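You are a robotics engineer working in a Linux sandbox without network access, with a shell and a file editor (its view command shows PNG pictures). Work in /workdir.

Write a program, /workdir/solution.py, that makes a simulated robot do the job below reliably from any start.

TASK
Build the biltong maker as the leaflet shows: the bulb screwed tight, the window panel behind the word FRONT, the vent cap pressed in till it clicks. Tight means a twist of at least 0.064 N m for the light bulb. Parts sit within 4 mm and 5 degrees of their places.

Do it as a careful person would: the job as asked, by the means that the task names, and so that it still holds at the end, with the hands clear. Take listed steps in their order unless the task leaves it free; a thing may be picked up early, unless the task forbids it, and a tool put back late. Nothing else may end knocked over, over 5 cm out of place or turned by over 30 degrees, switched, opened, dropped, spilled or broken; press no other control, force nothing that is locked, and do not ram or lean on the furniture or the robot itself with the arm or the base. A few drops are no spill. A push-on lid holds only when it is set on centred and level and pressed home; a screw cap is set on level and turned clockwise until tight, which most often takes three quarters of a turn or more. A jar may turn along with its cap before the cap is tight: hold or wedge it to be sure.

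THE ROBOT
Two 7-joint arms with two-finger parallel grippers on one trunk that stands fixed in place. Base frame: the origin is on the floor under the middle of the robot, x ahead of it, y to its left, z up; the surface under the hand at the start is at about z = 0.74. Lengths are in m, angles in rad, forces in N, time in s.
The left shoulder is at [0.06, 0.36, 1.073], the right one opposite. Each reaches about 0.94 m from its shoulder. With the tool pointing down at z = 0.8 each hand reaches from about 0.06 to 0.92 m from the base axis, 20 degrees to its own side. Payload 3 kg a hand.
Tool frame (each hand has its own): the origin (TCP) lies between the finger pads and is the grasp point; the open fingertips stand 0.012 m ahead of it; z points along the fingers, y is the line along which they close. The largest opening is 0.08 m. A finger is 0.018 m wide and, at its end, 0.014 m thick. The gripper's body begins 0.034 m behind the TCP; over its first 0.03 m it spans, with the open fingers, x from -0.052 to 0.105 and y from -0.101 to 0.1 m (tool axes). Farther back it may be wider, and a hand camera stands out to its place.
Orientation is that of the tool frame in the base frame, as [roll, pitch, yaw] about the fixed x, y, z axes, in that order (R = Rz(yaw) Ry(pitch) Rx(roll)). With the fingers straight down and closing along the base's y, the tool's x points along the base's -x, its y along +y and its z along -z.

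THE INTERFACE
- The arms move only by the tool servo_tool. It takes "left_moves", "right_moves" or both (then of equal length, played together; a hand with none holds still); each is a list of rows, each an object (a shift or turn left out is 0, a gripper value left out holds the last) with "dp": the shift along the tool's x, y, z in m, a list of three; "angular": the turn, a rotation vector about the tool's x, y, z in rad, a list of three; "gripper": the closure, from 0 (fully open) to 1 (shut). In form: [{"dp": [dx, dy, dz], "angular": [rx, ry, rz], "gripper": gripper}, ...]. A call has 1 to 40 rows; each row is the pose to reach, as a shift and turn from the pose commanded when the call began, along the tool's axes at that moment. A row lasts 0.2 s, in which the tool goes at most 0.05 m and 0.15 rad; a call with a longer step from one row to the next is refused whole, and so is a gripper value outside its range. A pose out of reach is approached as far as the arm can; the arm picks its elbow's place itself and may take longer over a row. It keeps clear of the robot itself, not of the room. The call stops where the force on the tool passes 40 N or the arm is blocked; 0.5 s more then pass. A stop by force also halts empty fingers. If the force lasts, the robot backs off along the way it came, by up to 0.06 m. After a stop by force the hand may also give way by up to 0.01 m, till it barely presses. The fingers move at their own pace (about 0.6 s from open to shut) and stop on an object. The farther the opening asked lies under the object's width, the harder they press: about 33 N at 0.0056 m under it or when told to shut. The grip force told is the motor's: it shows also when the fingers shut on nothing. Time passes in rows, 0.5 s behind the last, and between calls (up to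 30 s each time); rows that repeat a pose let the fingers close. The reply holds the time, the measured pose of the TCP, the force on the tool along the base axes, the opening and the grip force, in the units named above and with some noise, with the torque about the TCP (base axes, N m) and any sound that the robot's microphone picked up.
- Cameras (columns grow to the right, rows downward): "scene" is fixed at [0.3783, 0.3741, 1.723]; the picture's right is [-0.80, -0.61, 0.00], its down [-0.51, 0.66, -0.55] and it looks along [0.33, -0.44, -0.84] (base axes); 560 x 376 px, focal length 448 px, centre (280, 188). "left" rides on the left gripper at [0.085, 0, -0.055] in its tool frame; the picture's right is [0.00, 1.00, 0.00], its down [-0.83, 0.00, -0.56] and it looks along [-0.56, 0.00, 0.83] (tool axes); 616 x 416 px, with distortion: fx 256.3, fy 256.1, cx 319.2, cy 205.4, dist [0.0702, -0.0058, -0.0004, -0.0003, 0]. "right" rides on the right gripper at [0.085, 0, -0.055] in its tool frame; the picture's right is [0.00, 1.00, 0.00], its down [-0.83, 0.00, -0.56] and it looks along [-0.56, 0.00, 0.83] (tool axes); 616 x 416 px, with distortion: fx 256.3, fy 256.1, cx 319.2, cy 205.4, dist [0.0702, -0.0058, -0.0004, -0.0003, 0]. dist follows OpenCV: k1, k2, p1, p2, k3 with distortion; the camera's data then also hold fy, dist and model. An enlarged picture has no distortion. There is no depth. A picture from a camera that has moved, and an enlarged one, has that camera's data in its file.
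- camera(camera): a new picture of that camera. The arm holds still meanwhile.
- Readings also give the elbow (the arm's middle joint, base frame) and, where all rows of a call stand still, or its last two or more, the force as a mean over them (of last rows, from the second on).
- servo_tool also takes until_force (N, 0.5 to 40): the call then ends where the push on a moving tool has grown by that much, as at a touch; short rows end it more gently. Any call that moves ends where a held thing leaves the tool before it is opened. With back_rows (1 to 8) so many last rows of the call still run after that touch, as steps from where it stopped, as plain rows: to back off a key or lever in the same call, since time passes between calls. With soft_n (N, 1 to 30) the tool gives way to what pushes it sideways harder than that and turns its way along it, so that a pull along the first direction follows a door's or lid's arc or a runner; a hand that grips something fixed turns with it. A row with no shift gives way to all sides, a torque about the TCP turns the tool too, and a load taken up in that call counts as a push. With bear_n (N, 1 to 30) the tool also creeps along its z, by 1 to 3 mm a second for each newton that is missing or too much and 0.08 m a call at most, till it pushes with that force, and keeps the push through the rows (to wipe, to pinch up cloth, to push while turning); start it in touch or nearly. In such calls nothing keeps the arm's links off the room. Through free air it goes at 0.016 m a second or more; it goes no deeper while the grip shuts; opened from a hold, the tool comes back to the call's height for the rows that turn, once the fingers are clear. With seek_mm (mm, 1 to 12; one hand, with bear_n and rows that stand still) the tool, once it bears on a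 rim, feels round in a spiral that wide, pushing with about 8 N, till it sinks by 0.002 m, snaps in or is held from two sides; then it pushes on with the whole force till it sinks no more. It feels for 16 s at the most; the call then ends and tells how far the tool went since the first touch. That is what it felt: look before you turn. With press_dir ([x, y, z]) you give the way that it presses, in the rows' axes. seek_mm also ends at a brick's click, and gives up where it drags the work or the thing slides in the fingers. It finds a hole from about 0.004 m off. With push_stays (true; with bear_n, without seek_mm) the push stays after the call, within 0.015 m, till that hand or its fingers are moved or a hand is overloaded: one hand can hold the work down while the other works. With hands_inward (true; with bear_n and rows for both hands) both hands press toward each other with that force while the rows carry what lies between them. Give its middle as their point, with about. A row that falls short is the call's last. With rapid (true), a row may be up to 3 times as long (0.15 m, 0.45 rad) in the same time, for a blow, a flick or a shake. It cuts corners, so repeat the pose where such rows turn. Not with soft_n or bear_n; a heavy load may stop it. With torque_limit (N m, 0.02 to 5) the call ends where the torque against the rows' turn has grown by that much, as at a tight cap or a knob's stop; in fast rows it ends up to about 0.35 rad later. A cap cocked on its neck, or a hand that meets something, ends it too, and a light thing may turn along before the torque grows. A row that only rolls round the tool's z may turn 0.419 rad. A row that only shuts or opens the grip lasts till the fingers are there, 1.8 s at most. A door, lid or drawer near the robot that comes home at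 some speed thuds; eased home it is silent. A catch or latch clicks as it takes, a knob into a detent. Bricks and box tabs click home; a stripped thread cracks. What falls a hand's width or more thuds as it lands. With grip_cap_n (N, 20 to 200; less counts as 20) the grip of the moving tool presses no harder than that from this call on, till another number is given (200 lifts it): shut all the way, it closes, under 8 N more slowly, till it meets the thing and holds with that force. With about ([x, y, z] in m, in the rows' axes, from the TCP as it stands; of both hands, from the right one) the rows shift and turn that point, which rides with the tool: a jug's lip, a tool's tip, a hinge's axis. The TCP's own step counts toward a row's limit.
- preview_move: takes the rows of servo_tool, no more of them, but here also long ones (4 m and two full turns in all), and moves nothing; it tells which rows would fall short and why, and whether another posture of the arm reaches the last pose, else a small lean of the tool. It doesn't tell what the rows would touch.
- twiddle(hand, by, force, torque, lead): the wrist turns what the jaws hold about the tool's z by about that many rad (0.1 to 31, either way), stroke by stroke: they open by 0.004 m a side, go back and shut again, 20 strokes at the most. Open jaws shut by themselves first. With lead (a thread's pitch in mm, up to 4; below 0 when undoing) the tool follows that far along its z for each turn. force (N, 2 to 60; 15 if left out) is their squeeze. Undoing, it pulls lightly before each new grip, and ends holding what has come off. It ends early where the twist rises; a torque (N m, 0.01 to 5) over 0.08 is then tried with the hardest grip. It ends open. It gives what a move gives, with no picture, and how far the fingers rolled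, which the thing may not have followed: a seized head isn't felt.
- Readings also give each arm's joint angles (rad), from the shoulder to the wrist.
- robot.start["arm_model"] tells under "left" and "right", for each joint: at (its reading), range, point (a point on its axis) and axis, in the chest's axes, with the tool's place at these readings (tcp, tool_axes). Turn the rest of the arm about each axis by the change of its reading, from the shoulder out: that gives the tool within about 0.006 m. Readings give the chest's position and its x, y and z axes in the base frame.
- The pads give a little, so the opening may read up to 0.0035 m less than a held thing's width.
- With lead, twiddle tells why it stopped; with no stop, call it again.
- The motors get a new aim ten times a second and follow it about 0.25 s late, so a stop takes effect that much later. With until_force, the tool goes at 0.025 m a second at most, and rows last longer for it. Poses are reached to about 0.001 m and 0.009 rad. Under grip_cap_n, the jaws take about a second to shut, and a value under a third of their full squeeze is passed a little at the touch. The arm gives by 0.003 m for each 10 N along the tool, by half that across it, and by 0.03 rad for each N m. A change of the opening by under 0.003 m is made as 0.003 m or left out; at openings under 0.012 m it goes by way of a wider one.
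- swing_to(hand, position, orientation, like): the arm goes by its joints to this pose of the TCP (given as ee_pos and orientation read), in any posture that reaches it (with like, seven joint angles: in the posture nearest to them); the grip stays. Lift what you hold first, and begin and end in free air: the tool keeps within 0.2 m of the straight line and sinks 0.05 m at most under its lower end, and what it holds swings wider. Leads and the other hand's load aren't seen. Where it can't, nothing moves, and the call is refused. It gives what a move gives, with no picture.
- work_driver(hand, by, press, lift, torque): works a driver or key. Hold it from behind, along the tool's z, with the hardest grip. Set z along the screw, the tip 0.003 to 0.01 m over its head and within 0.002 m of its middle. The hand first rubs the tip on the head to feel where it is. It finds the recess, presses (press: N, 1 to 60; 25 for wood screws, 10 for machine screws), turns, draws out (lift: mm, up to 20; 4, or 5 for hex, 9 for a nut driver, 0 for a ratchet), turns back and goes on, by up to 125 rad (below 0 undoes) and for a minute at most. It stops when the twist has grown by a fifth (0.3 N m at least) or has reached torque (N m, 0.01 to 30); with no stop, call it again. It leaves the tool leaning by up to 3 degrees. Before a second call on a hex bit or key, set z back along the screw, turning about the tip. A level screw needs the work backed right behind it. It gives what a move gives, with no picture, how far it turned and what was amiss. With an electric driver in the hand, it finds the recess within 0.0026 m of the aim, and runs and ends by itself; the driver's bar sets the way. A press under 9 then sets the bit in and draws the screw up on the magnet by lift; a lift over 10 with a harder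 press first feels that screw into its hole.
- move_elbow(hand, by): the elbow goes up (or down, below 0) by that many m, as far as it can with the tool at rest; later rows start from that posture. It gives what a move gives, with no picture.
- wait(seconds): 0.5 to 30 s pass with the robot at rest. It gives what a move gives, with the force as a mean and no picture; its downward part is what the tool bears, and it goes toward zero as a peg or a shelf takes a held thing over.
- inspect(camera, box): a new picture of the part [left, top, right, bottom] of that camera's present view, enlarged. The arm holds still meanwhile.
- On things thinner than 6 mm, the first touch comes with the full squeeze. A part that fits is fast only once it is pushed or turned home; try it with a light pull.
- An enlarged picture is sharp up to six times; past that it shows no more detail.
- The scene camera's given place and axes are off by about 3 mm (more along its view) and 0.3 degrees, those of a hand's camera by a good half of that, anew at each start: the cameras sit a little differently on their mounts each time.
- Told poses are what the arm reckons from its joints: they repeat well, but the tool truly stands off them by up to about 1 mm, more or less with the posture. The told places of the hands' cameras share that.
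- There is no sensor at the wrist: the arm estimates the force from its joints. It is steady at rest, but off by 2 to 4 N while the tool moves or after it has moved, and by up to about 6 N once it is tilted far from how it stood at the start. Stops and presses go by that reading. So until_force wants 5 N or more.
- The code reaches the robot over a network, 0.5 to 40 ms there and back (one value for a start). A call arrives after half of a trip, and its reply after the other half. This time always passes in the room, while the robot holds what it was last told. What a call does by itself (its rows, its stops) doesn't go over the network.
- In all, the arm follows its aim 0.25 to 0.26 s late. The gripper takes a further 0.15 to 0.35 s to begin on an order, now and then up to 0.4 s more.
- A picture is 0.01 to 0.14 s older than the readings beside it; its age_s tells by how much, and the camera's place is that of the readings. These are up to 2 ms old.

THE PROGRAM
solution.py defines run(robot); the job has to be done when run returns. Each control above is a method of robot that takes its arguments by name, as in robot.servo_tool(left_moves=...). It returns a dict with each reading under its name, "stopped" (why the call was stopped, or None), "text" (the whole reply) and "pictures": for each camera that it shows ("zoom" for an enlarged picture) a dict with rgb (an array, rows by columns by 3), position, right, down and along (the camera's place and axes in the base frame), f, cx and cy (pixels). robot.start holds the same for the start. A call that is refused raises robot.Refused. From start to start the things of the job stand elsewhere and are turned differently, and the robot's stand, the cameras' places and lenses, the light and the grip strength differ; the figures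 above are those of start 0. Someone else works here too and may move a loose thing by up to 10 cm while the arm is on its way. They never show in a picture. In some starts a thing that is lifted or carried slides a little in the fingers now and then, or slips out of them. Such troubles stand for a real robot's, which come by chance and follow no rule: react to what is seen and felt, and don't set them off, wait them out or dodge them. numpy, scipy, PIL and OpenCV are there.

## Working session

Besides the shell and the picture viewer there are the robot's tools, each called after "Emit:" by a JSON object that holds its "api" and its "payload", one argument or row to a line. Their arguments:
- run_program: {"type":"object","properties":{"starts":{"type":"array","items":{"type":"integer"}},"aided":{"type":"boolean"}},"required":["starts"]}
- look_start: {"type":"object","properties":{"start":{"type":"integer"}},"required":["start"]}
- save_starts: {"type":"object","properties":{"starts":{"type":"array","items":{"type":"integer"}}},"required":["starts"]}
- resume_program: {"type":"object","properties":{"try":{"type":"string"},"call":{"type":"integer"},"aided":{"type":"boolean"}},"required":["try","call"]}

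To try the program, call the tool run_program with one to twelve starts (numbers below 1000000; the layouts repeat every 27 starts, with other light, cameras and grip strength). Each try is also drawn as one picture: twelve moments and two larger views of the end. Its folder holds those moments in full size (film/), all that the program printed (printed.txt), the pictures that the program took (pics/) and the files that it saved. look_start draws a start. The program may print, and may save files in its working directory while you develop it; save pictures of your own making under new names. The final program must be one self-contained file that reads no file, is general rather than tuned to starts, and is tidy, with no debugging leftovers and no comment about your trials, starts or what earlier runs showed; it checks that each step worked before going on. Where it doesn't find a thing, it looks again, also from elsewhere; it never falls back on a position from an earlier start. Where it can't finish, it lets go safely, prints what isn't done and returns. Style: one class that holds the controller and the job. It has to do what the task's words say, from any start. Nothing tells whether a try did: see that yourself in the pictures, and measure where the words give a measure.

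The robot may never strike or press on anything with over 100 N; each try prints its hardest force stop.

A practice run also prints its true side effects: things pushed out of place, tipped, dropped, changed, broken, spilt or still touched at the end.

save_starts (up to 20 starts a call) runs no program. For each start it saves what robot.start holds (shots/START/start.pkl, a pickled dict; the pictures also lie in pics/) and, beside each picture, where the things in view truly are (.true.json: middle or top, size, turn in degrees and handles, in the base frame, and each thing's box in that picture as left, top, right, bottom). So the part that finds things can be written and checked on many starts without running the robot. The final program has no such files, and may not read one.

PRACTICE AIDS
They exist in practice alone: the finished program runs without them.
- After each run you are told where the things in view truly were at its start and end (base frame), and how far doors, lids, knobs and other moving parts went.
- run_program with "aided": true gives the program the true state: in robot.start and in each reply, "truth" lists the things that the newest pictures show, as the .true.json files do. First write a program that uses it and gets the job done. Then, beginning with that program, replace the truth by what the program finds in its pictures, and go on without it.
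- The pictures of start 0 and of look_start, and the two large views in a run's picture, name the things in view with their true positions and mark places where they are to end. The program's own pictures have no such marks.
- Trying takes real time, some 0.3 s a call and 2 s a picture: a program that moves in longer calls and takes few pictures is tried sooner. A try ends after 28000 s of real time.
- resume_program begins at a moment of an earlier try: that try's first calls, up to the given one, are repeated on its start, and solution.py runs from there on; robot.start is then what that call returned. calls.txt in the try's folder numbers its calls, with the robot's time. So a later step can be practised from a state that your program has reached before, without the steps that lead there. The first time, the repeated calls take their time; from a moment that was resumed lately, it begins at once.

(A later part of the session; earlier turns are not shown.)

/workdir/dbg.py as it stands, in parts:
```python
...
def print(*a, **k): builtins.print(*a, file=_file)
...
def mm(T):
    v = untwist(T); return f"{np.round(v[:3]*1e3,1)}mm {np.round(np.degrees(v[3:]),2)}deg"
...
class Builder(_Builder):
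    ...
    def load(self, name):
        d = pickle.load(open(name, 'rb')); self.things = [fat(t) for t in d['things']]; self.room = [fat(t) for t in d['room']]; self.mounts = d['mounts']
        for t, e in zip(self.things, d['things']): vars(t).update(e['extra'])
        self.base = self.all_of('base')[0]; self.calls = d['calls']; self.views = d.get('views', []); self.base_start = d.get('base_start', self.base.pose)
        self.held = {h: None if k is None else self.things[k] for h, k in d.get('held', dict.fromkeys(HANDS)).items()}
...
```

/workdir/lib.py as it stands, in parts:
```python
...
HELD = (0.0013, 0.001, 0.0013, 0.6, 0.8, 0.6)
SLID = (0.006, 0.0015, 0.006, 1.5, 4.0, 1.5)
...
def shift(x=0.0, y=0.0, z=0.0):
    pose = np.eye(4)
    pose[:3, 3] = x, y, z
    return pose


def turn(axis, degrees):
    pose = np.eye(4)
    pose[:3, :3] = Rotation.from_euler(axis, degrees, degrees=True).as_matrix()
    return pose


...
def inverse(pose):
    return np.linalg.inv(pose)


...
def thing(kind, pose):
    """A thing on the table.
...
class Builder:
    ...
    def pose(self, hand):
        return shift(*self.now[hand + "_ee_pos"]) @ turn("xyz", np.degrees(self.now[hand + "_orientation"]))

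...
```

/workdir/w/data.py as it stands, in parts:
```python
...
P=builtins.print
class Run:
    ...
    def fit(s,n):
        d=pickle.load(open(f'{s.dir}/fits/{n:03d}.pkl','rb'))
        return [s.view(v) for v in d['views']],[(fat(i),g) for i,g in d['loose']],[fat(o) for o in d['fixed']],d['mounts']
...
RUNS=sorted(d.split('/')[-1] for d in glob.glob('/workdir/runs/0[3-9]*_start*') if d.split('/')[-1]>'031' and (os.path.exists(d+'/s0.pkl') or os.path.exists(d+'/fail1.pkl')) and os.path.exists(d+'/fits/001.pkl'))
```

View /workdir/w/a.png

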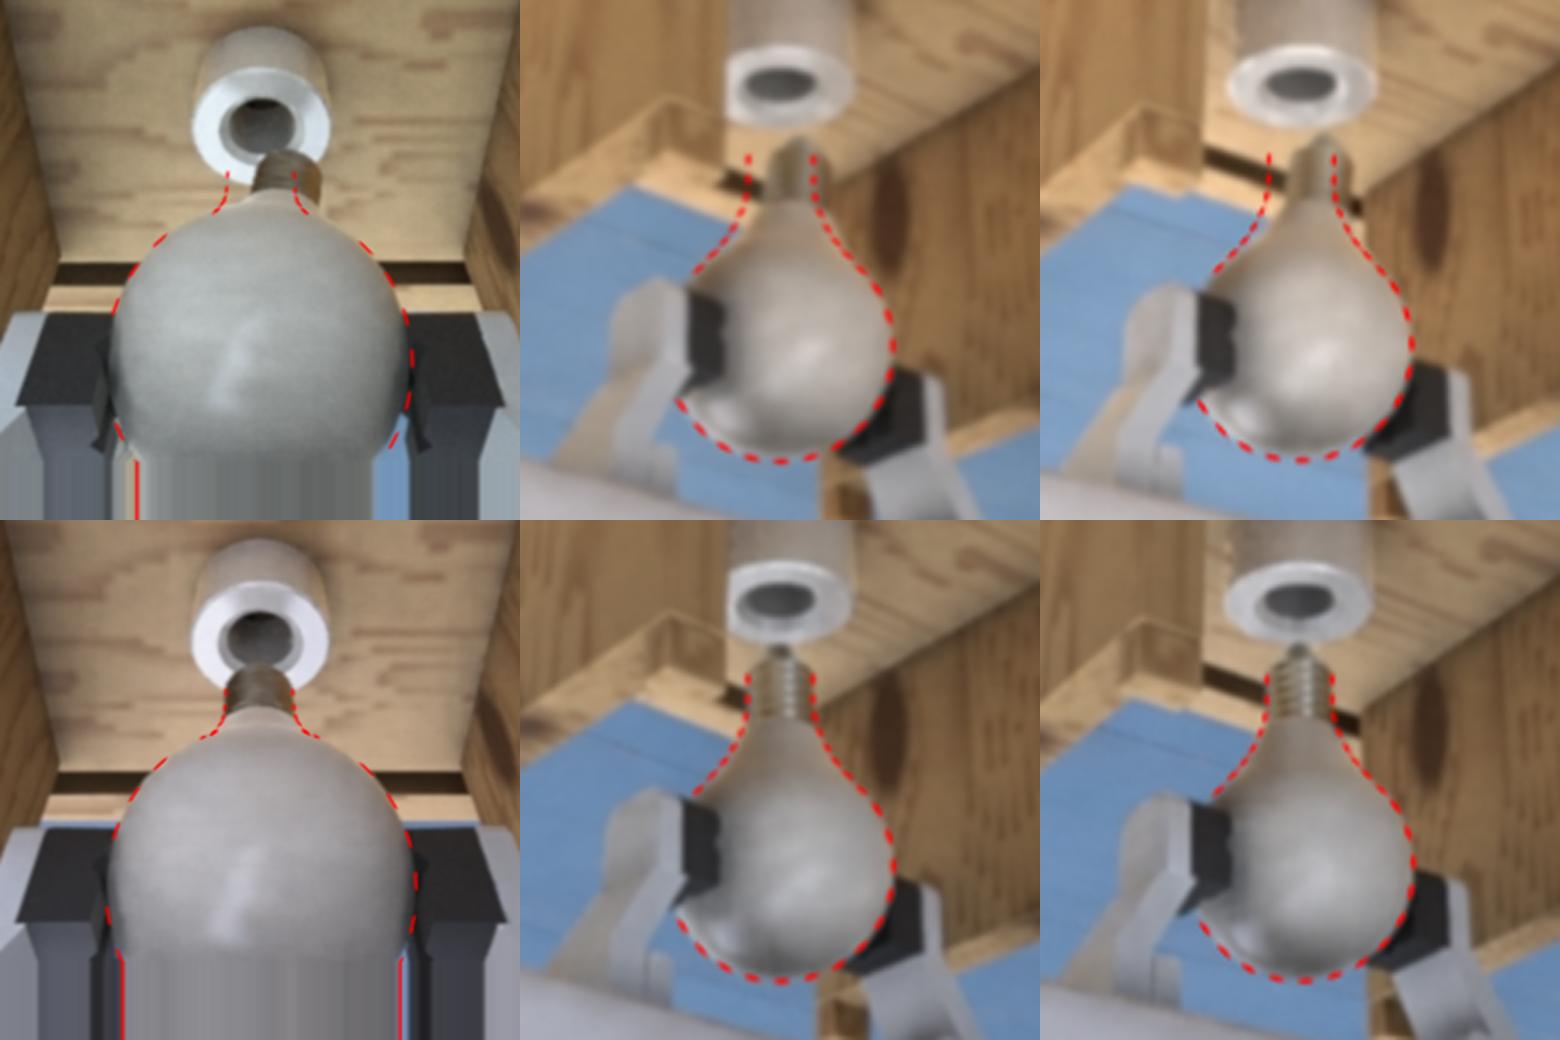

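```bash
cd /workdir && cat e14.py ed.py; cat > w/a8.py <<'EOF'
"sight fits: HELD quality and the best of the seeds"
from data import *
from multiprocessing import Pool
import time
def slides(item):
    motions = [np.eye(4), shift(0.01), shift(-0.01), shift(z=0.01)]
    for angle in (8, -8, 16, -16, 24, -24, 32, -32):
        motions += [turn(axis, angle) for axis in ("xy" if item.kind == "bulb" and abs(angle)<20 else "y")]
    return item.pose @ item.pivot @ np.array(motions) @ inverse(item.pivot)
def one(name):
    r=Run(name);out=[]
    for n in sorted(r.call):
        d=pickle.load(open(f'{r.dir}/fits/{n:03d}.pkl','rb'))
        if tuple(d['loose'][0][1])!=HELD: continue
        V,L,F,M=r.fit(n);it=L[0][0];P0=it.pose.copy();t=time.process_time()
        seeds=slides(it)
        fit(V,L,F,M);res=[];t1=time.process_time()
        for p in seeds:
            o=thing(it.kind,p);o.pivot=it.pivot;fit(V,[(o,SLID)],F+[a for a,_ in L[1:]],M);res.append(o)
        k=int(np.argmax([o.quality for o in res]));b=res[k]
        out.append(f'{it.kind:6s} {name[-2:]} fit{n} q {it.quality:.2f} slid0 {res[0].quality:.2f} best {b.quality:.2f} seed {k} {mm(inverse(P0@it.pivot)@b.pose@it.pivot)} cpu {t1-t:.1f} {(time.process_time()-t1)/len(seeds):.2f}')
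        r.cache={}
    return out
if __name__=='__main__':
    for o in Pool(2).imap(one,sys.argv[1:] or RUNS): P('\n'.join(o),flush=True)
EOF
cd w && (OMP_NUM_THREADS=1 timeout 570 python3 a8.py > a8.txt 2>&1; wc -l a8.txt)
```

```text
RUN,K='032_start73',5
def run(robot):
    b=resume(robot,f'/workdir/runs/{RUN}/s{K}.pkl');bulb=b.loose('bulb')
    over=lambda h:b.base.pose@shift(z=SOCKET_TOP+h)
    path=lambda _:[over(0.004), *swaying(over(-0.005), 0.0015, 0.0015), over(-0.008), over(-0.01)]
    hand=b.install(bulb,[over(.09),over(.012)],path,b.anchors(),[(25,25)],(0.002,0,0))
    def tell(s):
        b.look(hand);say(s,[(t['centre'],t['tilt']) for t in b.now['truth'] if t['name']=='light bulb'],b.now[hand+'_finger_force'])
    tell('in');b.forget_hold(hand);b.set_width(hand,.06);tell('open');b.call('wait',seconds=5);tell('later')
    P=b.pose(hand)
    b.move(hand,P@shift(y=.012),step=.003);tell('pushed');b.move(hand,P,step=.003);b.call('wait',seconds=3);tell('back')
    for k in range(3):
        r=b.call("twiddle", hand=hand, by=25, torque=0.18, lead=2.8);say(r['stopped']);tell('tw')
        if r['stopped']: break
def sub(p,*pairs):
    p='/workdir/'+p;s=open(p).read()
    for a,b in pairs:
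        assert a in s,(p,a)
        s=s.replace(a,b)
    open(p,'w').write(s)
def cut(p,a,b,new):
    "replace from the start of a up to the start of b (None: the end)"
    p='/workdir/'+p;s=open(p).read();i=s.index(a);j=len(s) if b is None else s.index(b,i+1)
    open(p,'w').write(s[:i]+new+s[j:])
236 a8.txt
```

```bash
cd /workdir/w && python3 - <<'EOF'
import re,numpy as np,collections
D=collections.defaultdict(list)
for l in open('a8.txt'):
    m=re.match(r'(\w+)\s+(\d+) fit(\d+) q (\S+) slid0 (\S+) best (\S+) seed (\d+) (.*) cpu (\S+) (\S+)',l)
    if not m: print(l.strip());continue
    q,s0,b=map(float,m.group(4,5,6));D[m[1]].append((q,b,float(m[9]),float(m[10])))
    if b>q+0.03: print(l.strip())
for k,v in D.items():
    v=np.array(v);print(k,len(v),'q pct',np.percentile(v[:,0],[0,10,50,90,100]).round(2),'gain',np.percentile(v[:,1]-v[:,0],[50,90]).round(3),'cpu',v[:,2:].mean(0).round(2))
EOF
```

```text
bulb   54 fit6 q 0.40 slid0 0.51 best 0.51 seed 5 [ 0.6 -2.  -0.5]mm [-2.17  0.28  0.15]deg cpu 0.2 0.05
bulb   54 fit7 q 0.43 slid0 0.48 best 0.53 seed 5 [-0.1 -0.9 -0.7]mm [-2.34  0.7   0.15]deg cpu 0.2 0.05
bulb   54 fit8 q 0.50 slid0 0.51 best 0.54 seed 5 [-1.1 -0.1 -0.6]mm [-2.3   3.33  0.16]deg cpu 0.2 0.05
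pan    54 fit11 q 0.33 slid0 0.51 best 0.52 seed 4 [ 4.8  1.6 -0.3]mm [-0.6   0.26  0.63]deg cpu 0.2 0.04
back   54 fit16 q 0.51 slid0 0.60 best 0.60 seed 1 [ 2.9  0.3 -2.2]mm [0.06 0.43 0.21]deg cpu 0.2 0.06
gauze  54 fit28 q 0.33 slid0 0.37 best 0.38 seed 1 [ 2.6 -0.2 -2.5]mm [-0.15  0.48  0.23]deg cpu 0.3 0.08
rod    54 fit32 q 0.54 slid0 0.69 best 0.69 seed 0 [ 1.1 -0.7  0.4]mm [ 0.1   0.06 -0.04]deg cpu 0.2 0.06
rod    54 fit36 q 0.56 slid0 0.62 best 0.64 seed 3 [ 2.5 -0.8  3. ]mm [ 0.11 -0.61  0.05]deg cpu 0.2 0.06
rod    54 fit39 q 0.54 slid0 0.61 best 0.61 seed 1 [ 2.7 -0.8 -0.9]mm [0.11 0.2  0.26]deg cpu 0.2 0.06
rod    54 fit44 q 0.54 slid0 0.59 best 0.59 seed 0 [ 1.4 -1.2  1.2]mm [ 0.08  0.05 -0.05]deg cpu 0.2 0.06
cap    54 fit51 q 0.37 slid0 0.41 best 0.41 seed 0 [ 0.2 -0.6 -1.8]mm [0.17 0.77 0.  ]deg cpu 0.2 0.05
bulb   55 fit5 q 0.52 slid0 0.55 best 0.56 seed 2 [-0.8  0.2  0.6]mm [-0.25  0.13  0.  ]deg cpu 0.2 0.05
pan    55 fit8 q 0.52 slid0 0.56 best 0.56 seed 1 [ 0.3  0.8 -1.1]mm [-0.67 -0.15  0.49]deg cpu 0.2 0.04
gauze  55 fit17 q 0.48 slid0 0.54 best 0.55 seed 1 [ 1.7 -1.1 -0.2]mm [-0.04  0.61  0.03]deg cpu 0.3 0.08
gauze  55 fit20 q 0.41 slid0 0.46 best 0.46 seed 0 [ 1.3 -0.8  0.1]mm [-0.48 -0.4  -0.08]deg cpu 0.3 0.08
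gauze  55 fit21 q 0.38 slid0 0.46 best 0.47 seed 2 [ 0.1 -0.4 -0.3]mm [-0.04 -0.02  0.33]deg cpu 0.3 0.08
rod    55 fit24 q 0.62 slid0 0.67 best 0.67 seed 1 [-1.5 -0.2 -0.5]mm [ 0.03 -0.29  0.06]deg cpu 0.2 0.06
rod    55 fit30 q 0.57 slid0 0.65 best 0.65 seed 2 [-2.9 -0.5  0.1]mm [0.03 0.29 0.18]deg cpu 0.2 0.06
cap    55 fit36 q 0.44 slid0 0.47 best 0.48 seed 5 [ 0.  -0.2  1. ]mm [ 0.39 -0.95  0.03]deg cpu 0.2 0.05
cap    55 fit37 q 0.39 slid0 0.47 best 0.48 seed 3 [ 0.  -0.  -0.1]mm [ 0.18 -0.13  0.  ]deg cpu 0.2 0.05
bulb   56 fit6 q 0.57 slid0 0.61 best 0.62 seed 2 [-1.4 -0.4  1. ]mm [ 0.21  0.45 -0.  ]deg cpu 0.2 0.05
pan    56 fit9 q 0.56 slid0 0.61 best 0.62 seed 1 [-1.4  1.3  0.3]mm [-0.64 -0.2   0.5 ]deg cpu 0.2 0.04
rod    56 fit25 q 0.54 slid0 0.72 best 0.73 seed 5 [-3.1  0.8  0.8]mm [-0.1  -0.05 -0.13]deg cpu 0.2 0.06
rod    56 fit26 q 0.57 slid0 0.72 best 0.72 seed 5 [-0.9  0.1  0.1]mm [-0.02  0.04  0.03]deg cpu 0.2 0.06
rod    56 fit29 q 0.58 slid0 0.63 best 0.66 seed 2 [-3.   0.9  0. ]mm [-0.13 -0.11 -0.07]deg cpu 0.2 0.06
rod    56 fit32 q 0.54 slid0 0.61 best 0.61 seed 0 [-2.8  0.4  0.8]mm [-0.03  0.12  0.25]deg cpu 0.2 0.06
cap    56 fit39 q 0.35 slid0 0.49 best 0.49 seed 0 [0.7 0.2 0.4]mm [0.74 0.06 0.  ]deg cpu 0.2 0.05
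cap    56 fit40 q 0.43 slid0 0.49 best 0.49 seed 0 [-0.3 -0.5 -0. ]mm [-0.06 -0.29 -0.01]deg cpu 0.2 0.05
bulb   57 fit5 q 0.53 slid0 0.58 best 0.58 seed 0 [-0.6  0.   0.4]mm [0.3  0.73 0.  ]deg cpu 0.2 0.06
pan    57 fit8 q 0.56 slid0 0.57 best 0.63 seed 1 [-2.7  1.3  0.4]mm [-0.74  0.41  0.1 ]deg cpu 0.2 0.04
pan    57 fit9 q 0.55 slid0 0.55 best 0.61 seed 2 [-1.5  1.3 -0.1]mm [-0.12 -0.29 -0.15]deg cpu 0.2 0.05
rod    57 fit31 q 0.52 slid0 0.60 best 0.60 seed 0 [ 3.2  0.9 -0.1]mm [-0.12 -0.01 -0.18]deg cpu 0.2 0.06
rod    57 fit35 q 0.61 slid0 0.66 best 0.66 seed 3 [-2.   1.1  0.7]mm [-0.08  0.5   0.08]deg cpu 0.2 0.06
cap    57 fit41 q 0.35 slid0 0.48 best 0.48 seed 0 [0.4 0.2 1.4]mm [0.12 0.66 0.  ]deg cpu 0.2 0.05
cap    57 fit42 q 0.33 slid0 0.48 best 0.49 seed 5 [-0.   0.1 -0. ]mm [ 0.12 -0.13  0.02]deg cpu 0.2 0.05
bulb   58 fit8 q 0.45 slid0 0.53 best 0.58 seed 2 [ 0.4 -1.8  0.7]mm [-0.67 -1.94 -0.  ]deg cpu 0.2 0.05
pan    58 fit12 q 0.49 slid0 0.59 best 0.63 seed 4 [2.2 0.4 0.5]mm [-0.41 -0.4   0.06]deg cpu 0.2 0.04
back   58 fit15 q 0.57 slid0 0.63 best 0.64 seed 5 [ 2.   0.1 -1. ]mm [-0.08 -1.13 -0.09]deg cpu 0.2 0.06
rod    58 fit29 q 0.48 slid0 0.65 best 0.65 seed 0 [-0.3  0.1  0.7]mm [-0.02 -3.03  0.17]deg cpu 0.2 0.06
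rod    58 fit31 q 0.56 slid0 0.62 best 0.63 seed 2 [-0.6  0.3  0.9]mm [-0.04 -2.68  0.12]deg cpu 0.2 0.06
lid    58 fit45 q 0.47 slid0 0.51 best 0.51 seed 0 [ 0.  -0.5  0.4]mm [ 0.93  0.08 -0.02]deg cpu 0.5 0.07
cap    58 fit50 q 0.45 slid0 0.52 best 0.52 seed 0 [-0.9 -0.9  0.5]mm [0.19 0.96 0.  ]deg cpu 0.2 0.04
bulb   59 fit5 q 0.43 slid0 0.48 best 0.48 seed 0 [ 0.7 -0.6  1.2]mm [0.26 1.69 0.  ]deg cpu 0.2 0.06
pan    59 fit8 q 0.41 slid0 0.49 best 0.51 seed 3 [ 0.2 -0.6  1.1]mm [-0.88  0.72  1.86]deg cpu 0.2 0.04
pan    59 fit9 q 0.45 slid0 0.48 best 0.53 seed 1 [ 1.   2.1 -0. ]mm [-0.63  0.46  0.71]deg cpu 0.2 0.04
gauze  59 fit23 q 0.32 slid0 0.41 best 0.41 seed 0 [ 1.1  0.1 -0.7]mm [-0.36  0.28 -0.23]deg cpu 0.3 0.07
gauze  59 fit24 q 0.30 slid0 0.41 best 0.41 seed 4 [-0.2  0.  -0.3]mm [-0.05 -0.04  0.07]deg cpu 0.3 0.07
gauze  59 fit25 q 0.40 slid0 0.45 best 0.45 seed 3 [-0.1  0.1  0.7]mm [-0.03 -0.09  0.27]deg cpu 0.3 0.07
rod    59 fit28 q 0.58 slid0 0.62 best 0.63 seed 2 [-1.5  0.6  1.2]mm [-0.09 -0.07  0.03]deg cpu 0.2 0.05
rod    59 fit35 q 0.56 slid0 0.63 best 0.63 seed 0 [-0.6  0.5  0.8]mm [-0.05  2.01  0.64]deg cpu 0.2 0.05
rod    59 fit36 q 0.59 slid0 0.61 best 0.63 seed 4 [-0.2  0.4  0.8]mm [ 0.02 -0.02  0.62]deg cpu 0.2 0.05
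bulb   60 fit8 q 0.50 slid0 0.56 best 0.56 seed 2 [-0.5 -0.2 -0.9]mm [-0.98  0.41  0.  ]deg cpu 0.2 0.05
pan    60 fit11 q 0.55 slid0 0.58 best 0.59 seed 2 [-0.2 -0.  -1.1]mm [-0.42 -0.04  0.57]deg cpu 0.2 0.04
pan    60 fit12 q 0.56 slid0 0.61 best 0.61 seed 0 [-2.  0. -0.]mm [0.07 0.13 0.11]deg cpu 0.2 0.04
gauze  60 fit25 q 0.49 slid0 0.55 best 0.55 seed 0 [ 1.1 -0.  -1.4]mm [-0.13  0.03  0.19]deg cpu 0.3 0.07
rod    60 fit31 q 0.62 slid0 0.65 best 0.67 seed 5 [ 0.5 -0.1 -1.1]mm [ 0.01 -0.23  0.15]deg cpu 0.2 0.05
lid    60 fit37 q 0.54 slid0 0.59 best 0.59 seed 3 [-1.   0.4  0.3]mm [-0.26 -0.45  0.01]deg cpu 0.4 0.07
cap    60 fit40 q 0.48 slid0 0.53 best 0.53 seed 1 [-0.3 -0.5 -0.3]mm [-0.38 -0.85  0.1 ]deg cpu 0.2 0.04
pan    61 fit11 q 0.45 slid0 0.47 best 0.50 seed 2 [-1.1  1.9  1.7]mm [-0.97  0.15  0.29]deg cpu 0.2 0.04
pan    61 fit12 q 0.49 slid0 0.56 best 0.56 seed 0 [1.7 0.5 0.2]mm [ 0.59  0.29 -0.12]deg cpu 0.2 0.04
gauze  61 fit31 q 0.21 slid0 0.26 best 0.50 seed 9 [-0.5 -0.8 -0.2]mm [  0.01 -14.08  -0.21]deg cpu 0.3 0.07
gauze  61 fit32 q 0.24 slid0 0.40 best 0.50 seed 5 [-10.8  -0.4  -2. ]mm [  0.25 -11.32  -0.15]deg cpu 0.3 0.07
gauze  61 fit33 q 0.21 slid0 0.44 best 0.52 seed 7 [-10.4  -0.4  -1.8]mm [ -0.38 -11.19   0.56]deg cpu 0.3 0.07
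gauze  61 fit34 q 0.40 slid0 0.52 best 0.52 seed 1 [ 0.9 -0.2  5.8]mm [ 0.09 -0.09  0.06]deg cpu 0.3 0.07
gauze  61 fit35 q 0.34 slid0 0.50 best 0.50 seed 3 [ 0.2 -0.4  7. ]mm [ 0.69 -0.05 -0.17]deg cpu 0.3 0.07
gauze  61 fit36 q 0.44 slid0 0.50 best 0.50 seed 0 [ 0.6 -0.3 -0.5]mm [ 0.03 -0.05  0.08]deg cpu 0.3 0.07
gauze  61 fit40 q 0.21 slid0 0.26 best 0.53 seed 5 [ 0.6 -0.7 -1.7]mm [  0.05 -13.92  -0.3 ]deg cpu 0.3 0.07
gauze  61 fit41 q 0.22 slid0 0.27 best 0.52 seed 7 [-0.  -1.  -3.2]mm [  0.3  -15.    -0.13]deg cpu 0.3 0.07
gauze  61 fit42 q 0.24 slid0 0.24 best 0.53 seed 5 [ 0.4  0.3 -3.9]mm [  0.19 -14.75  -0.14]deg cpu 0.3 0.07
bulb   62 fit5 q 0.47 slid0 0.54 best 0.54 seed 0 [ 0.8 -0.5 -0.3]mm [0.26 0.37 0.  ]deg cpu 0.2 0.05
pan    62 fit8 q 0.15 slid0 0.19 best 0.39 seed 8 [ 6.7  0.7 -6.4]mm [ 1.18 25.9  -0.47]deg cpu 0.1 0.04
pan    62 fit9 q 0.21 slid0 0.28 best 0.30 seed 11 [ 1.6  0.8 -4.8]mm [  0.53 -33.36   0.75]deg cpu 0.1 0.04
pan    62 fit10 q 0.13 slid0 0.26 best 0.31 seed 10 [ 5.4 -0.2 -7.6]mm [-0.16 30.84 -0.34]deg cpu 0.1 0.04
pan    62 fit11 q 0.19 slid0 0.27 best 0.31 seed 10 [ 3.   0.6 -7.8]mm [ 0.13 29.62 -0.52]deg cpu 0.2 0.04
pan    62 fit12 q 0.19 slid0 0.20 best 0.36 seed 10 [ 6.9  0.1 -5. ]mm [-0.08 32.33 -0.72]deg cpu 0.2 0.04
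pan    62 fit13 q 0.16 slid0 0.20 best 0.35 seed 9 [-0.3  0.8 -4.5]mm [  2.58 -22.54   1.39]deg cpu 0.1 0.04
pan    62 fit14 q 0.22 slid0 0.23 best 0.29 seed 11 [4.4 0.4 4.5]mm [  0.14 -33.63   0.89]deg cpu 0.1 0.04
bulb   63 fit8 q 0.53 slid0 0.58 best 0.59 seed 3 [-0.8 -1.   1.5]mm [-0.27 -0.05  0.  ]deg cpu 0.2 0.05
pan    63 fit11 q 0.53 slid0 0.58 best 0.61 seed 1 [-1.2  0.7  1.1]mm [-0.87 -0.04  0.21]deg cpu 0.2 0.04
rod    63 fit32 q 0.59 slid0 0.63 best 0.63 seed 0 [-1.9  0.   1.3]mm [-0.   0.1  0.2]deg cpu 0.2 0.05
lid    63 fit38 q 0.24 slid0 0.64 best 0.64 seed 1 [ 1.  -0.8  6.9]mm [0.13 0.18 1.13]deg cpu 0.5 0.07

pan    65 fit11 q 0.54 slid0 0.59 best 0.59 seed 4 [2.2 1.3 1. ]mm [-0.79  0.09  0.47]deg cpu 0.2 0.04
rod    65 fit29 q 0.55 slid0 0.61 best 0.61 seed 2 [-2.4  0.3  0.9]mm [-0.04  0.18 -0.04]deg cpu 0.2 0.05
bulb   66 fit6 q 0.52 slid0 0.56 best 0.56 seed 0 [-0.8 -1.  -0.1]mm [-0.68  0.15  0.  ]deg cpu 0.2 0.05
pan    66 fit9 q 0.51 slid0 0.60 best 0.60 seed 0 [-3.1  1.4  0.4]mm [-0.85  0.15  0.72]deg cpu 0.2 0.04
pan    66 fit10 q 0.55 slid0 0.61 best 0.62 seed 2 [-0.5  0.3 -0.2]mm [-0.03 -0.02  0.1 ]deg cpu 0.2 0.04
bulb   67 fit6 q 0.45 slid0 0.52 best 0.53 seed 2 [ 0.6 -0.6  0.2]mm [-0.49 -2.1  -0.  ]deg cpu 0.2 0.05
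pan    67 fit9 q 0.51 slid0 0.58 best 0.60 seed 2 [ 1.5  0.6 -0.4]mm [-0.72  0.37  0.66]deg cpu 0.2 0.04
gauze  67 fit23 q 0.41 slid0 0.44 best 0.44 seed 0 [-0.6  0.3 -1.1]mm [-0.05  0.43 -0.28]deg cpu 0.4 0.07

bulb   69 fit9 q 0.48 slid0 0.54 best 0.54 seed 0 [ 0.8 -0.6  1.5]mm [-0.25 -1.55 -0.  ]deg cpu 0.2 0.05
bulb   69 fit10 q 0.50 slid0 0.54 best 0.54 seed 0 [-0.2 -0.2  0. ]mm [-0.14  0.56 -0.01]deg cpu 0.2 0.05
back   69 fit18 q 0.36 slid0 0.65 best 0.65 seed 4 [ 0.4 -0.   0.2]mm [-0.05  3.46 -0.08]deg cpu 0.2 0.06
back   69 fit20 q 0.33 slid0 0.68 best 0.68 seed 0 [-3.2  0.4 -0.8]mm [-0.04  5.03  0.01]deg cpu 0.2 0.06
back   69 fit22 q 0.18 slid0 0.57 best 0.66 seed 4 [ 0.1 -0.3  0.4]mm [-0.7   6.98  0.11]deg cpu 0.2 0.06
back   69 fit24 q 0.13 slid0 0.30 best 0.68 seed 4 [ 0.3  0.1 -1.6]mm [-0.09  9.49  0.17]deg cpu 0.2 0.06
back   69 fit26 q 0.17 slid0 0.21 best 0.66 seed 8 [ 1.9 -0.1 -1.6]mm [ 1.63 24.89 -2.5 ]deg cpu 0.1 0.06
back   69 fit27 q 0.13 slid0 0.15 best 0.64 seed 10 [-1.2  0.2 -2.7]mm [ 0.93 26.18 -1.86]deg cpu 0.1 0.06

bulb   71 fit6 q 0.32 slid0 0.34 best 0.45 seed 6 [-1.1 -1.2  1.6]mm [-7.54 -0.2   0.01]deg cpu 0.2 0.05
bulb   71 fit7 q 0.34 slid0 0.30 best 0.45 seed 6 [-0.4 -1.2  0.6]mm [-7.86  0.77 -0.05]deg cpu 0.2 0.05
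bulb   71 fit8 q 0.31 slid0 0.31 best 0.44 seed 6 [-0.9 -1.1 -0.3]mm [-7.97  0.94 -0.06]deg cpu 0.2 0.05
bulb   71 fit9 q 0.31 slid0 0.35 best 0.44 seed 6 [-1.2 -0.6  0. ]mm [-9.35  4.61 -0.31]deg cpu 0.2 0.05
bulb   71 fit10 q 0.32 slid0 0.34 best 0.43 seed 6 [-1.6 -0.7 -0.3]mm [-8.7   5.32 -0.37]deg cpu 0.2 0.05
bulb   71 fit11 q 0.30 slid0 0.32 best 0.42 seed 6 [-0.6 -0.7  0.3]mm [-9.14  5.08 -0.34]deg cpu 0.2 0.05
bulb   71 fit12 q 0.31 slid0 0.31 best 0.37 seed 6 [-1.1 -1.1  0.2]mm [-8.73  0.93 -0.05]deg cpu 0.2 0.05
bulb   71 fit13 q 0.31 slid0 0.34 best 0.40 seed 10 [-0.8 -2.1 -0.1]mm [-15.     3.73  -0.52]deg cpu 0.2 0.05
bulb   71 fit14 q 0.26 slid0 0.29 best 0.34 seed 10 [-1.6 -1.3 -0.8]mm [-16.57   6.01  -0.83]deg cpu 0.2 0.05
bulb   72 fit6 q 0.40 slid0 0.51 best 0.51 seed 0 [-0.2  0.6  0. ]mm [ 1.4   1.15 -0.  ]deg cpu 0.2 0.05
back   72 fit13 q 0.63 slid0 0.67 best 0.67 seed 0 [ 1.3 -0.2  1.5]mm [-0.06 -0.55  0.  ]deg cpu 0.2 0.06
gauze  72 fit27 q 0.17 slid0 0.22 best 0.43 seed 7 [-0.5  0.3  0.5]mm [  0.05 -14.14   0.16]deg cpu 0.3 0.07
gauze  72 fit28 q 0.20 slid0 0.20 best 0.45 seed 7 [0.7 0.4 1.5]mm [  0.15 -13.7    0.25]deg cpu 0.4 0.07
gauze  72 fit29 q 0.20 slid0 0.19 best 0.44 seed 5 [0.8 0.4 2.6]mm [  0.26 -13.37   0.28]deg cpu 0.3 0.07
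gauze  72 fit30 q 0.18 slid0 0.22 best 0.46 seed 7 [-0.8  0.9  6.2]mm [  0.03 -13.64   0.19]deg cpu 0.3 0.07
pan    73 fit8 q 0.46 slid0 0.49 best 0.54 seed 3 [ 0.1 -1.3  2.9]mm [-1.51  0.    0.2 ]deg cpu 0.1 0.04
pan    73 fit9 q 0.50 slid0 0.56 best 0.56 seed 0 [-0.5 -0.1  0.4]mm [ 0.03  0.05 -0.09]deg cpu 0.1 0.04
rod    73 fit30 q 0.60 slid0 0.60 best 0.65 seed 2 [-2.6  1.2  0.2]mm [-0.08  0.31  0.57]deg cpu 0.2 0.06
bulb 29 q pct [0.26 0.31 0.45 0.53 0.57] gain [0.06 0.13] cpu [0.2  0.05]
pan 31 q pct [0.13 0.19 0.51 0.56 0.6 ] gain [0.07 0.18] cpu [0.18 0.04]
back 27 q pct [0.13 0.18 0.62 0.67 0.72] gain [0.02  0.484] cpu [0.19 0.06]
window 15 q pct [0.44 0.45 0.5  0.54 0.57] gain [0.01 0.02] cpu [0.2  0.06]
gauze 47 q pct [0.17 0.21 0.44 0.6  0.65] gain [0.03  0.284] cpu [0.32 0.07]
rod 54 q pct [0.47 0.54 0.6  0.67 0.73] gain [0.02 0.08] cpu [0.2  0.06]
lid 15 q pct [0.24 0.47 0.53 0.62 0.63] gain [0.01  0.046] cpu [0.47 0.07]
cap 15 q pct [0.33 0.35 0.43 0.5  0.53] gain [0.04  0.136] cpu [0.21 0.05]
```

```bash
cd /workdir && grep -nE "PLAN gauze|fit(2[6-9]|3[0-9]|4[0-2]) gauze|TROUBLE|CONFIRM gauze|WIDTH|insert" runs/031_start61/log.txt | cut -c1-190 | sed -n 1,60p; grep -h "finger_force" -r runs/032_start69/calls.txt | head -3; head -c 600 runs/032_start69/calls.txt
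```

```text
32:  [38] insert -> True [-0.3  0.1 -2.8]mm [0.23 0.32 0.12]deg
42:  [55] insert -> True [ 0.6 -0.1 -3.3]mm [-0.08  0.02 -0.22]deg
62:  [88] insert -> True [-0.5  0.  -0.2]mm [-0.02 -0.    0.11]deg
82:  [114] insert -> True [-0.1  0.6  0.3]mm [0.05 0.02 0.11]deg
102:  [150] insert -> True [-1.5 -0.8  0.6]mm [-0.08  0.64  0.06]deg
122:  [181] insert -> True [ 0.9  1.1 -0.6]mm [ 0.23 -0.    0.05]deg
128:PLAN gauze cost 2.16 left [-45, 6, 219, 0, 0, 45] -> right [45, 5, 214, 180, 0, 0] spin 0 cpu 5.3
142:  [224] insert -> True [-1.5 -0.9 -1.1]mm [-0.08  0.26 -0.02]deg
147:CONFIRM gauze True [-2.3 -2.9 -1.1]mm [-0.66  0.25  0.11]deg q 0.61
150:PLAN gauze cost 1.09 left [18, 6, 214, 0, 0, 0] spin 0 cpu 0.3
152:  [232] fit26 gauze [0.8234 0.2692 0.7467] ypr [-5.7  -0.01 -1.87] q 0.71 moved [0.7 0.3 0.1]mm [-0.2 -0.   0.1]deg
157:  [250] fit27 gauze [0.776  0.0813 0.7988] ypr [179.83  -0.11   5.4 ] q 0.42 moved [0.5 0.3 1.7]mm [-0.02 -0.25  0.42]deg
162:  [253] insert -> True [-0.4 -1.5  0.5]mm [-0.45  0.12  0.06]deg
163:  [257] fit28 gauze [0.7778 0.0408 0.752 ] ypr [179.63  -0.03  -1.71] q 0.51 moved [-0.9 -0.2 -0.8]mm [-1.31 -0.3  -0.17]deg
167:CONFIRM gauze False [-0.9  0.4 -0.3]mm [-1.76 -0.19  0.  ]deg q 0.51
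170:  [261] fit29 gauze [0.7787 0.0403 0.7513] ypr [179.31   0.23  -1.74] q 0.51 moved [-0.9  0.5 -0.7]mm [-0.03  0.27 -0.31]deg
174:CONFIRM gauze False [-1.6 -1.  -0.7]mm [-1.79  0.06  0.03]deg q 0.51
175:TROUBLE [261] the gauze has not settled in its seat
187:PLAN gauze cost 0.11 left [18, 5, 214, 180, 0, 15] spin 0 cpu 0.3
189:  [274] fit30 gauze [0.7786 0.0396 0.7514] ypr [179.4    0.15  -1.79] q 0.60 moved [-0.4 -0.2  0. ]mm [-0.09 -0.   -0.01]deg
193:  [289] fit31 gauze [0.7816 0.085  0.7989] ypr [179.61   1.31   5.  ] q 0.16 moved [-4.  -1.2  1.9]mm [-0.18  0.98  0.3 ]deg
197:  [289] fit32 gauze [0.7772 0.0839 0.797 ] ypr [179.62   3.05   5.03] q 0.26 moved [0.3 0.2 1.3]mm [ 0.06 -0.01  0.05]deg
202:  [291] insert -> False [-0.8 -5.  26.2]mm [-0.29 -0.07  0.66]deg
205:  [297] fit33 gauze [0.776  0.0829 0.7952] ypr [178.33   0.07   4.91] q 0.21 moved [ 1.6 -3.1 -0.5]mm [-0.78 -0.23 -0.44]deg
209:  [297] fit34 gauze [0.8272 0.0823 0.812 ] ypr [179.79  11.31   5.22] q 0.34 moved [ 0.7 -0.4  0.9]mm [-0.04  0.    0.31]deg
214:  [299] insert -> False [ -2.6 -20.   31.2]mm [7.76 0.56 5.8 ]deg
217:  [305] fit35 gauze [0.7797 0.083  0.8007] ypr [179.84   0.75   5.6 ] q 0.32 moved [-1.2  2.3  2.9]mm [0.63 0.23 0.19]deg
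221:  [305] fit36 gauze [0.7792 0.0827 0.7907] ypr [179.88   0.56   5.57] q 0.33 moved [ 0.  -0.9  0.4]mm [-0.06  0.05  0.01]deg
225:  [308] insert -> True [ 0.1 -0.9 -1.9]mm [-0.2   0.02 -0.11]deg
226:  [312] fit37 gauze [0.7769 0.0385 0.751 ] ypr [179.21  -0.12   0.12] q 0.54 moved [-0.3  1.5 -1.8]mm [ 0.29 -0.3  -0.04]deg
230:CONFIRM gauze False [ 0.   0.4 -4. ]mm [ 0.09 -0.28 -0.21]deg q 0.54
233:  [316] fit38 gauze [0.7766 0.038  0.7513] ypr [179.25  -0.09   0.16] q 0.57 moved [0.3 0.5 0.4]mm [0.03 0.03 0.03]deg
237:CONFIRM gauze False [-0.3  1.4 -3.8]mm [ 0.12 -0.26 -0.19]deg q 0.57
238:TROUBLE [316] the gauze has not settled in its seat
251:PLAN gauze cost 0.11 left [18, 5, 214, 180, 0, 15] spin 0 cpu 0.3
253:  [329] fit39 gauze [0.7764 0.0415 0.7512] ypr [179.35  -0.26  -0.98] q 0.51 moved [-0.6 -0.9  0.1]mm [-0.31  0.    0.01]deg
257:  [343] fit40 gauze [0.7721 0.0848 0.7984] ypr [179.41  -0.8    4.9 ] q 0.23 moved [ 4.1 -0.9 -1.7]mm [-0.22 -0.99  0.09]deg
261:TROUBLE [343] the gauze or its seat is not where it should be
270:PLAN gauze cost 0.11 left [18, 5, 214, 180, 0, 15] spin 0 cpu 0.3
275:  [357] fit41 gauze [0.7762 0.0832 0.8005] ypr [179.45   0.21   5.05] q 0.23 moved [-0.4  1.1 -0.7]mm [ 0.11  0.04 -0.  ]deg
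279:TROUBLE [357] the gauze or its seat is not where it should be
288:PLAN gauze cost 0.11 left [18, 5, 214, 180, 0, 15] spin 0 cpu 0.3
293:  [369] fit42 gauze [0.7771 0.084  0.8014] ypr [179.64   0.6    4.99] q 0.22 moved [-0.9 -0.7  0.8]mm [-0.06  0.4   0.15]deg
297:TROUBLE [369] the gauze or its seat is not where it should be
1 2.3 s servo_tool
2 4.2 s servo_tool
3 5.8 s servo_tool
4 5.8 s inspect
5 7.4 s servo_tool
6 7.4 s inspect
7 9.9 s servo_tool
8 10.0 s inspect
9 14.2 s servo_tool
10 14.2 s inspect
11 17.8 s servo_tool
12 17.8 s inspect
13 21.5 s servo_tool
14 21.5 s inspect
15 25.1 s servo_tool
16 28.5 s servo_tool
17 28.5 s inspect
18 31.0 s servo_tool
19 31.0 s inspect
20 34.0 s servo_tool
21 34.0 s inspect
22 37.3 s servo_tool
23 37.3 s inspect
24 39.6 s servo_tool
25 39.6 s inspect
26 51.6 s servo_tool
27 51.6 s inspect
28 53.4 s servo_tool
29 54.9 s servo_tool
30 57.4 s servo_tool
31 58.7 s servo_tool
3
```

```bash
cd /workdir && sed -n '163,167p;176,186p;193,196p;209,230p' runs/031_start61/log.txt | cut -c1-170
```

```text
  [257] fit28 gauze [0.7778 0.0408 0.752 ] ypr [179.63  -0.03  -1.71] q 0.51 moved [-0.9 -0.2 -0.8]mm [-1.31 -0.3  -0.17]deg
  [257] fit28 base [ 0.7763 -0.0666  0.7404] ypr [-0.38 -0.15 -0.05] q 0.31 moved [0.2 0.9 0. ]mm [-0.   -0.   -0.11]deg
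  [257] fit28 window [ 0.7085 -0.0661  0.7522] ypr [-90.38  -0.05  -0.19] q 0.42 moved [-1.1  0.2  0. ]mm [-0.42 -0.   -0.11]deg
  [257] fit28 back [ 0.844  -0.067   0.7526] ypr [-90.38  -0.05   1.  ] q 0.35 moved [-0.8  0.2  0. ]mm [ 0.82 -0.   -0.11]deg
CONFIRM gauze False [-0.9  0.4 -0.3]mm [-1.76 -0.19  0.  ]deg q 0.51
  File "solution.py", line 1656, in stand_gauze
    self.confirm(hand, panel, seat, anchors)
    ~~~~~~~~~~~~^^^^^^^^^^^^^^^^^^^^^^^^^^^^

  [262] t=634 go left [ 0.6   0.27  1.23  0.    0.   -8.  ] elbow y 0.34 sw 2 cpu 0.1
  [264] t=637 go right [ 0.6  -0.4   1.23  0.    0.   -8.  ] elbow y -0.37 sw -0 cpu 0.1
  [266] t=639 go right [ 0.62 -0.1   1.23  0.    0.   -8.  ] elbow y -0.30 sw 4 cpu 0.1
  [268] t=643 go right [ 0.52 -0.45  1.2   0.    0.   -0.  ] elbow y -0.37 sw 2 cpu 0.1
  [269] t=646 go left [0.71 0.03 1.13 0.   0.   8.  ] elbow y 0.23 sw 11 cpu 0.1
  [271] t=648 go left [0.65 0.03 1.09 0.   0.   5.  ] elbow y 0.24 sw 7 cpu 0.0
  follow_up True gauze [0.7781 0.0394 0.7513] ypr [179.41   0.15  -1.7 ] q 0.51 moved [0.6 0.9 0. ]mm [ 0.05 -0.08  0.1 ]deg
  [289] fit31 gauze [0.7816 0.085  0.7989] ypr [179.61   1.31   5.  ] q 0.16 moved [-4.  -1.2  1.9]mm [-0.18  0.98  0.3 ]deg
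  [289] fit31 base [ 0.7753 -0.0681  0.741 ] ypr [-0.5  -0.16 -0.04] q 0.44 moved [-0.4  0.3  0.9]mm [0.01 0.   0.21]deg
  [289] fit31 window [ 0.7076 -0.0675  0.7528] ypr [-90.5   -0.04   2.07] q 0.43 moved [-0.  -0.4  0.9]mm [1.84 0.01 0.21]deg
  [289] fit31 back [ 0.8431 -0.0687  0.7532] ypr [-90.5   -0.04  -1.33] q 0.50 moved [-0.5 -0.4  0.9]mm [-2.06  0.01  0.21]deg
  [297] fit34 gauze [0.8272 0.0823 0.812 ] ypr [179.79  11.31   5.22] q 0.34 moved [ 0.7 -0.4  0.9]mm [-0.04  0.    0.31]deg
  [297] fit34 base [ 0.7745 -0.0685  0.7417] ypr [-0.57 -0.15 -0.04] q 0.48 moved [ 0.1 -0.1  0.1]mm [0.   0.   0.08]deg
  [297] fit34 window [ 0.7067 -0.0678  0.7535] ypr [-90.57  -0.04   1.91] q 0.45 moved [0.2 0.1 0.1]mm [0.11 0.   0.08]deg
  [297] fit34 back [ 0.8422 -0.0692  0.7539] ypr [-90.57  -0.04  -1.26] q 0.40 moved [-0.   0.1  0.1]mm [ 0.28 -0.    0.08]deg
   [299] servo_tool left: STOP=stopped in row 6 (left hand): the force on the tool changed by as much as w F=[-0.3, 1.2, 0.2] w=0.0199 []
  [299] insert -> False [ -2.6 -20.   31.2]mm [7.76 0.56 5.8 ]deg
  [302] t=722 go right [ 0.72 -0.12  1.17 75.    0.   32.  ] elbow y -0.32 sw -0 cpu 0.1
  [304] t=725 go right [ 0.47 -0.13  1.06  5.    0.   41.  ] elbow y -0.28 sw -21 cpu 0.1
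  [305] fit35 gauze [0.7797 0.083  0.8007] ypr [179.84   0.75   5.6 ] q 0.32 moved [-1.2  2.3  2.9]mm [0.63 0.23 0.19]deg
  [305] fit35 base [ 0.7752 -0.0691  0.7424] ypr [-0.68 -0.15 -0.04] q 0.47 moved [ 0.7 -0.5  0.7]mm [-0.    0.   -0.11]deg
  [305] fit35 window [ 0.7074 -0.0682  0.7542] ypr [-90.68  -0.04   1.94] q 0.39 moved [0.4 0.7 0.7]mm [ 0.03 -0.   -0.11]deg
  [305] fit35 back [ 0.8429 -0.0699  0.7546] ypr [-90.68  -0.04  -1.75] q 0.42 moved [0.7 0.7 0.7]mm [-0.49  0.   -0.11]deg
  [305] fit36 gauze [0.7792 0.0827 0.7907] ypr [179.88   0.56   5.57] q 0.33 moved [ 0.  -0.9  0.4]mm [-0.06  0.05  0.01]deg
  [305] fit36 base [ 0.7754 -0.0683  0.7427] ypr [-0.64 -0.16 -0.04] q 0.48 moved [0.3 0.7 0.3]mm [-0.   -0.    0.04]deg
  [305] fit36 window [ 0.7077 -0.0676  0.7545] ypr [-90.64  -0.04   1.99] q 0.42 moved [-0.7  0.3  0.3]mm [0.05 0.   0.04]deg
  [305] fit36 back [ 0.8432 -0.0691  0.7549] ypr [-90.64  -0.04  -1.67] q 0.44 moved [-0.8  0.3  0.3]mm [ 0.07 -0.    0.04]deg
  [308] insert -> True [ 0.1 -0.9 -1.9]mm [-0.2   0.02 -0.11]deg
  [312] fit37 gauze [0.7769 0.0385 0.751 ] ypr [179.21  -0.12   0.12] q 0.54 moved [-0.3  1.5 -1.8]mm [ 0.29 -0.3  -0.04]deg
  [312] fit37 base [ 0.7758 -0.0688  0.743 ] ypr [-0.58 -0.16 -0.03] q 0.47 moved [ 0.4 -0.4  0.3]mm [ 0.   -0.    0.06]deg
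  [312] fit37 window [ 0.708  -0.0681  0.7548] ypr [-90.58  -0.03   4.25] q 0.32 moved [0.5 0.4 0.3]mm [2.27 0.01 0.06]deg
  [312] fit37 back [ 0.8435 -0.0695  0.7552] ypr [-90.58  -0.03   0.09] q 0.47 moved [0.4 0.4 0.3]mm [1.77 0.   0.06]deg
CONFIRM gauze False [ 0.   0.4 -4. ]mm [ 0.09 -0.28 -0.21]deg q 0.54
```

```bash
cd /workdir && for s in 63 66 72 73; do grep -E "fit[0-9]+ base" runs/032_start$s/log.txt | awk '{print $3,$4,$5,$6,$7,$8,$9,$10,$11}' | sed -n '1p;$p'; done; grep -n "NEARLY =" w/src_032/00_head.py; cat w/a6.py 2>/dev/null | head -30
```

```text
base [ 0.7948 -0.0707 0.74 ] ypr [0.05 0.
base [ 0.782 -0.0735 0.7402] ypr [-0.7 -0.23 -0.08]
base [ 0.7447 -0.02 0.7401] ypr [ 0. -0.01
base [ 0.7452 -0.0195 0.7401] ypr [ 0.2 -0.01
base [ 0.745 -0.0698 0.7402] ypr [-0.06 -0. 0.
base [ 0.7427 -0.0699 0.7402] ypr [-0.64 -0. 0.
base [ 0.6952 -0.0206 0.7401] ypr [-0.05 -0.01 0.
base [ 0.695 -0.0207 0.7401] ypr [-0.07 -0.01 0.
40:NEARLY = (0.0015, 0.0015, 0, 0, 0, 0.5)
from data import *
import off
NM={'base':'grooved base','lid':'vented lid','holder':'panel holder','pan':'drip pan','rest':'rod rest','rod':'hanging rod','bulb':'light bulb','cap':'vent cap'}
def one(name,kinds):
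    r=Run(name);V,L,F,M=r.fit(1);V=V[6:];b=offline(r.dir+'/s0.pkl');known=b.things;M=b.mounts
    for v in V: v.camera=v.tool@M[v.hand]@v.lens
    for kind in kinds:
        things=[t for t in known if t.kind in('base','lid')+(('holder','pan') if kind!='holder' else ())];b.things=known
        T=[t for t in r.truth if t[1]==NM[kind] and t[0]<20];out=f'{name[-2:]} {kind}:'
        for score,pose in scan(V,kind,TABLE+{"bulb": 0.004, "rod": 0.013}.get(kind, 0),WORKSPACE,{'rod':20,'holder':10}.get(kind,3)):
            it=thing(kind,pose)
            if kind == "rod": pose[2, 3] = TABLE + (ROD_ON_REST if b.on_rest(pose) else ROD_RADIUS)
            if score<.65 or overlaps(it,things,.012): continue
            fit(V,[(it,ROUGHLY)],things+(b.in_slots(it,'window') if kind=='holder' else []),M)
            e=min(np.linalg.norm(t[2][:2]-it.pose[:2,3]) for t in T);out+=f'  e{e*1e3:.0f} s{score:.2f} l{likeness(V,it):.2f} q{it.quality:.2f}'
            if e<.006 and kind!='rod' and 'x' not in out:
                out+=' x'+str([round(float(plan_view(V,n,apply(it.pose,p)[0,2],apply(it.pose,p)[None,:,:2]).mean()),2) for n,p in it.shape.marks])
        P(out)
for n in sys.argv[2:]: one("031_start"+n,sys.argv[1].split(","))
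```

```bash
cd /workdir && tail -32 runs/032_start69/log.txt | cut -c1-260; tail -12 runs/032_start69/calls.txt
```

```text
    ~~~~~~~~~~~~^^^^^^^^^^^^^^^^^^^^^^^^^^^^^^^^^^^^^^^^^^^^^^^^^^^^^^
  File "solution.py", line 1149, in advance
    self.advance(hand, (tool_angles(hand, path[0]) + end) / 2, things)
    ~~~~~~~~~~~~^^^^^^^^^^^^^^^^^^^^^^^^^^^^^^^^^^^^^^^^^^^^^^^^^^^^^^
  File "solution.py", line 1150, in advance
    self.advance(hand, end, things)
    ~~~~~~~~~~~~^^^^^^^^^^^^^^^^^^^

   [241] servo_tool right: STOP=None F=[1.7, 3.7, -2.7] w=0.009 ['right hand out of reach, approached as far as the arm can: row 1 (row 1: the arm is stretched; short by 0.003 m and 0.0 rad)']
TROUBLE [242] row 1 steps farther than a row can; nothing moved
  File "solution.py", line 1630, in set_down
    self.move(hand, shift(z=TABLE - skin_of(item)[:, 2].min()) @ self.pose(hand), step=0.005, until_force=6)
    ~~~~~~~~~^^^^^^^^^^^^^^^^^^^^^^^^^^^^^^^^^^^^^^^^^^^^^^^^^^^^^^^^^^^^^^^^^^^^^^^^^^^^^^^^^^^^^^^^^^^^^^^
  File "solution.py", line 1083, in move
    return self.follow(hand, path_through(stops, step, ease=True), **options)
           ~~~~~~~~~~~^^^^^^^^^^^^^^^^^^^^^^^^^^^^^^^^^^^^^^^^^^^^^^^^^^^^^^^
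  File "solution.py", line 1074, in follow
    self.call("servo_tool", **{hand + "_moves": rows}, **options)
    ~~~~~~~~~^^^^^^^^^^^^^^^^^^^^^^^^^^^^^^^^^^^^^^^^^^^^^^^^^^^^
  File "solution.py", line 1949, in call
    try: r = super().call(name, **a)
             ~~~~~~~~~~~~^^^^^^^^^^^
  File "solution.py", line 1014, in call
    reply = getattr(self.robot, name)(**arguments)
           ~~~~~~~~~~~~^^

  [243] t=588 go left [ 0.52  0.33  1.22  0.    0.   -0.  ] elbow y 0.34 sw 3 cpu 0.0
  [248] t=602 go right [ 0.52 -0.45  1.2   0.    0.   -0.  ] elbow y -0.32 sw -7 cpu 0.3
Not done: back, window, gauze, rod, lid, cap.
not seated: ['lid', 'gauze', 'window', 'gauze', 'back', 'rod', 'rod', 'rod', 'cap'] calls 248 t 602
236 574.8 s servo_tool
237 576.8 s servo_tool
238 578.4 s servo_tool
239 581.0 s servo_tool
240 585.8 s servo_tool
241 586.8 s servo_tool
242 587.9 s servo_tool
243 589.1 s swing_to
244 590.5 s swing_to
245 592.1 s swing_to
246 600.6 s servo_tool
247 602.1 s servo_tool
```

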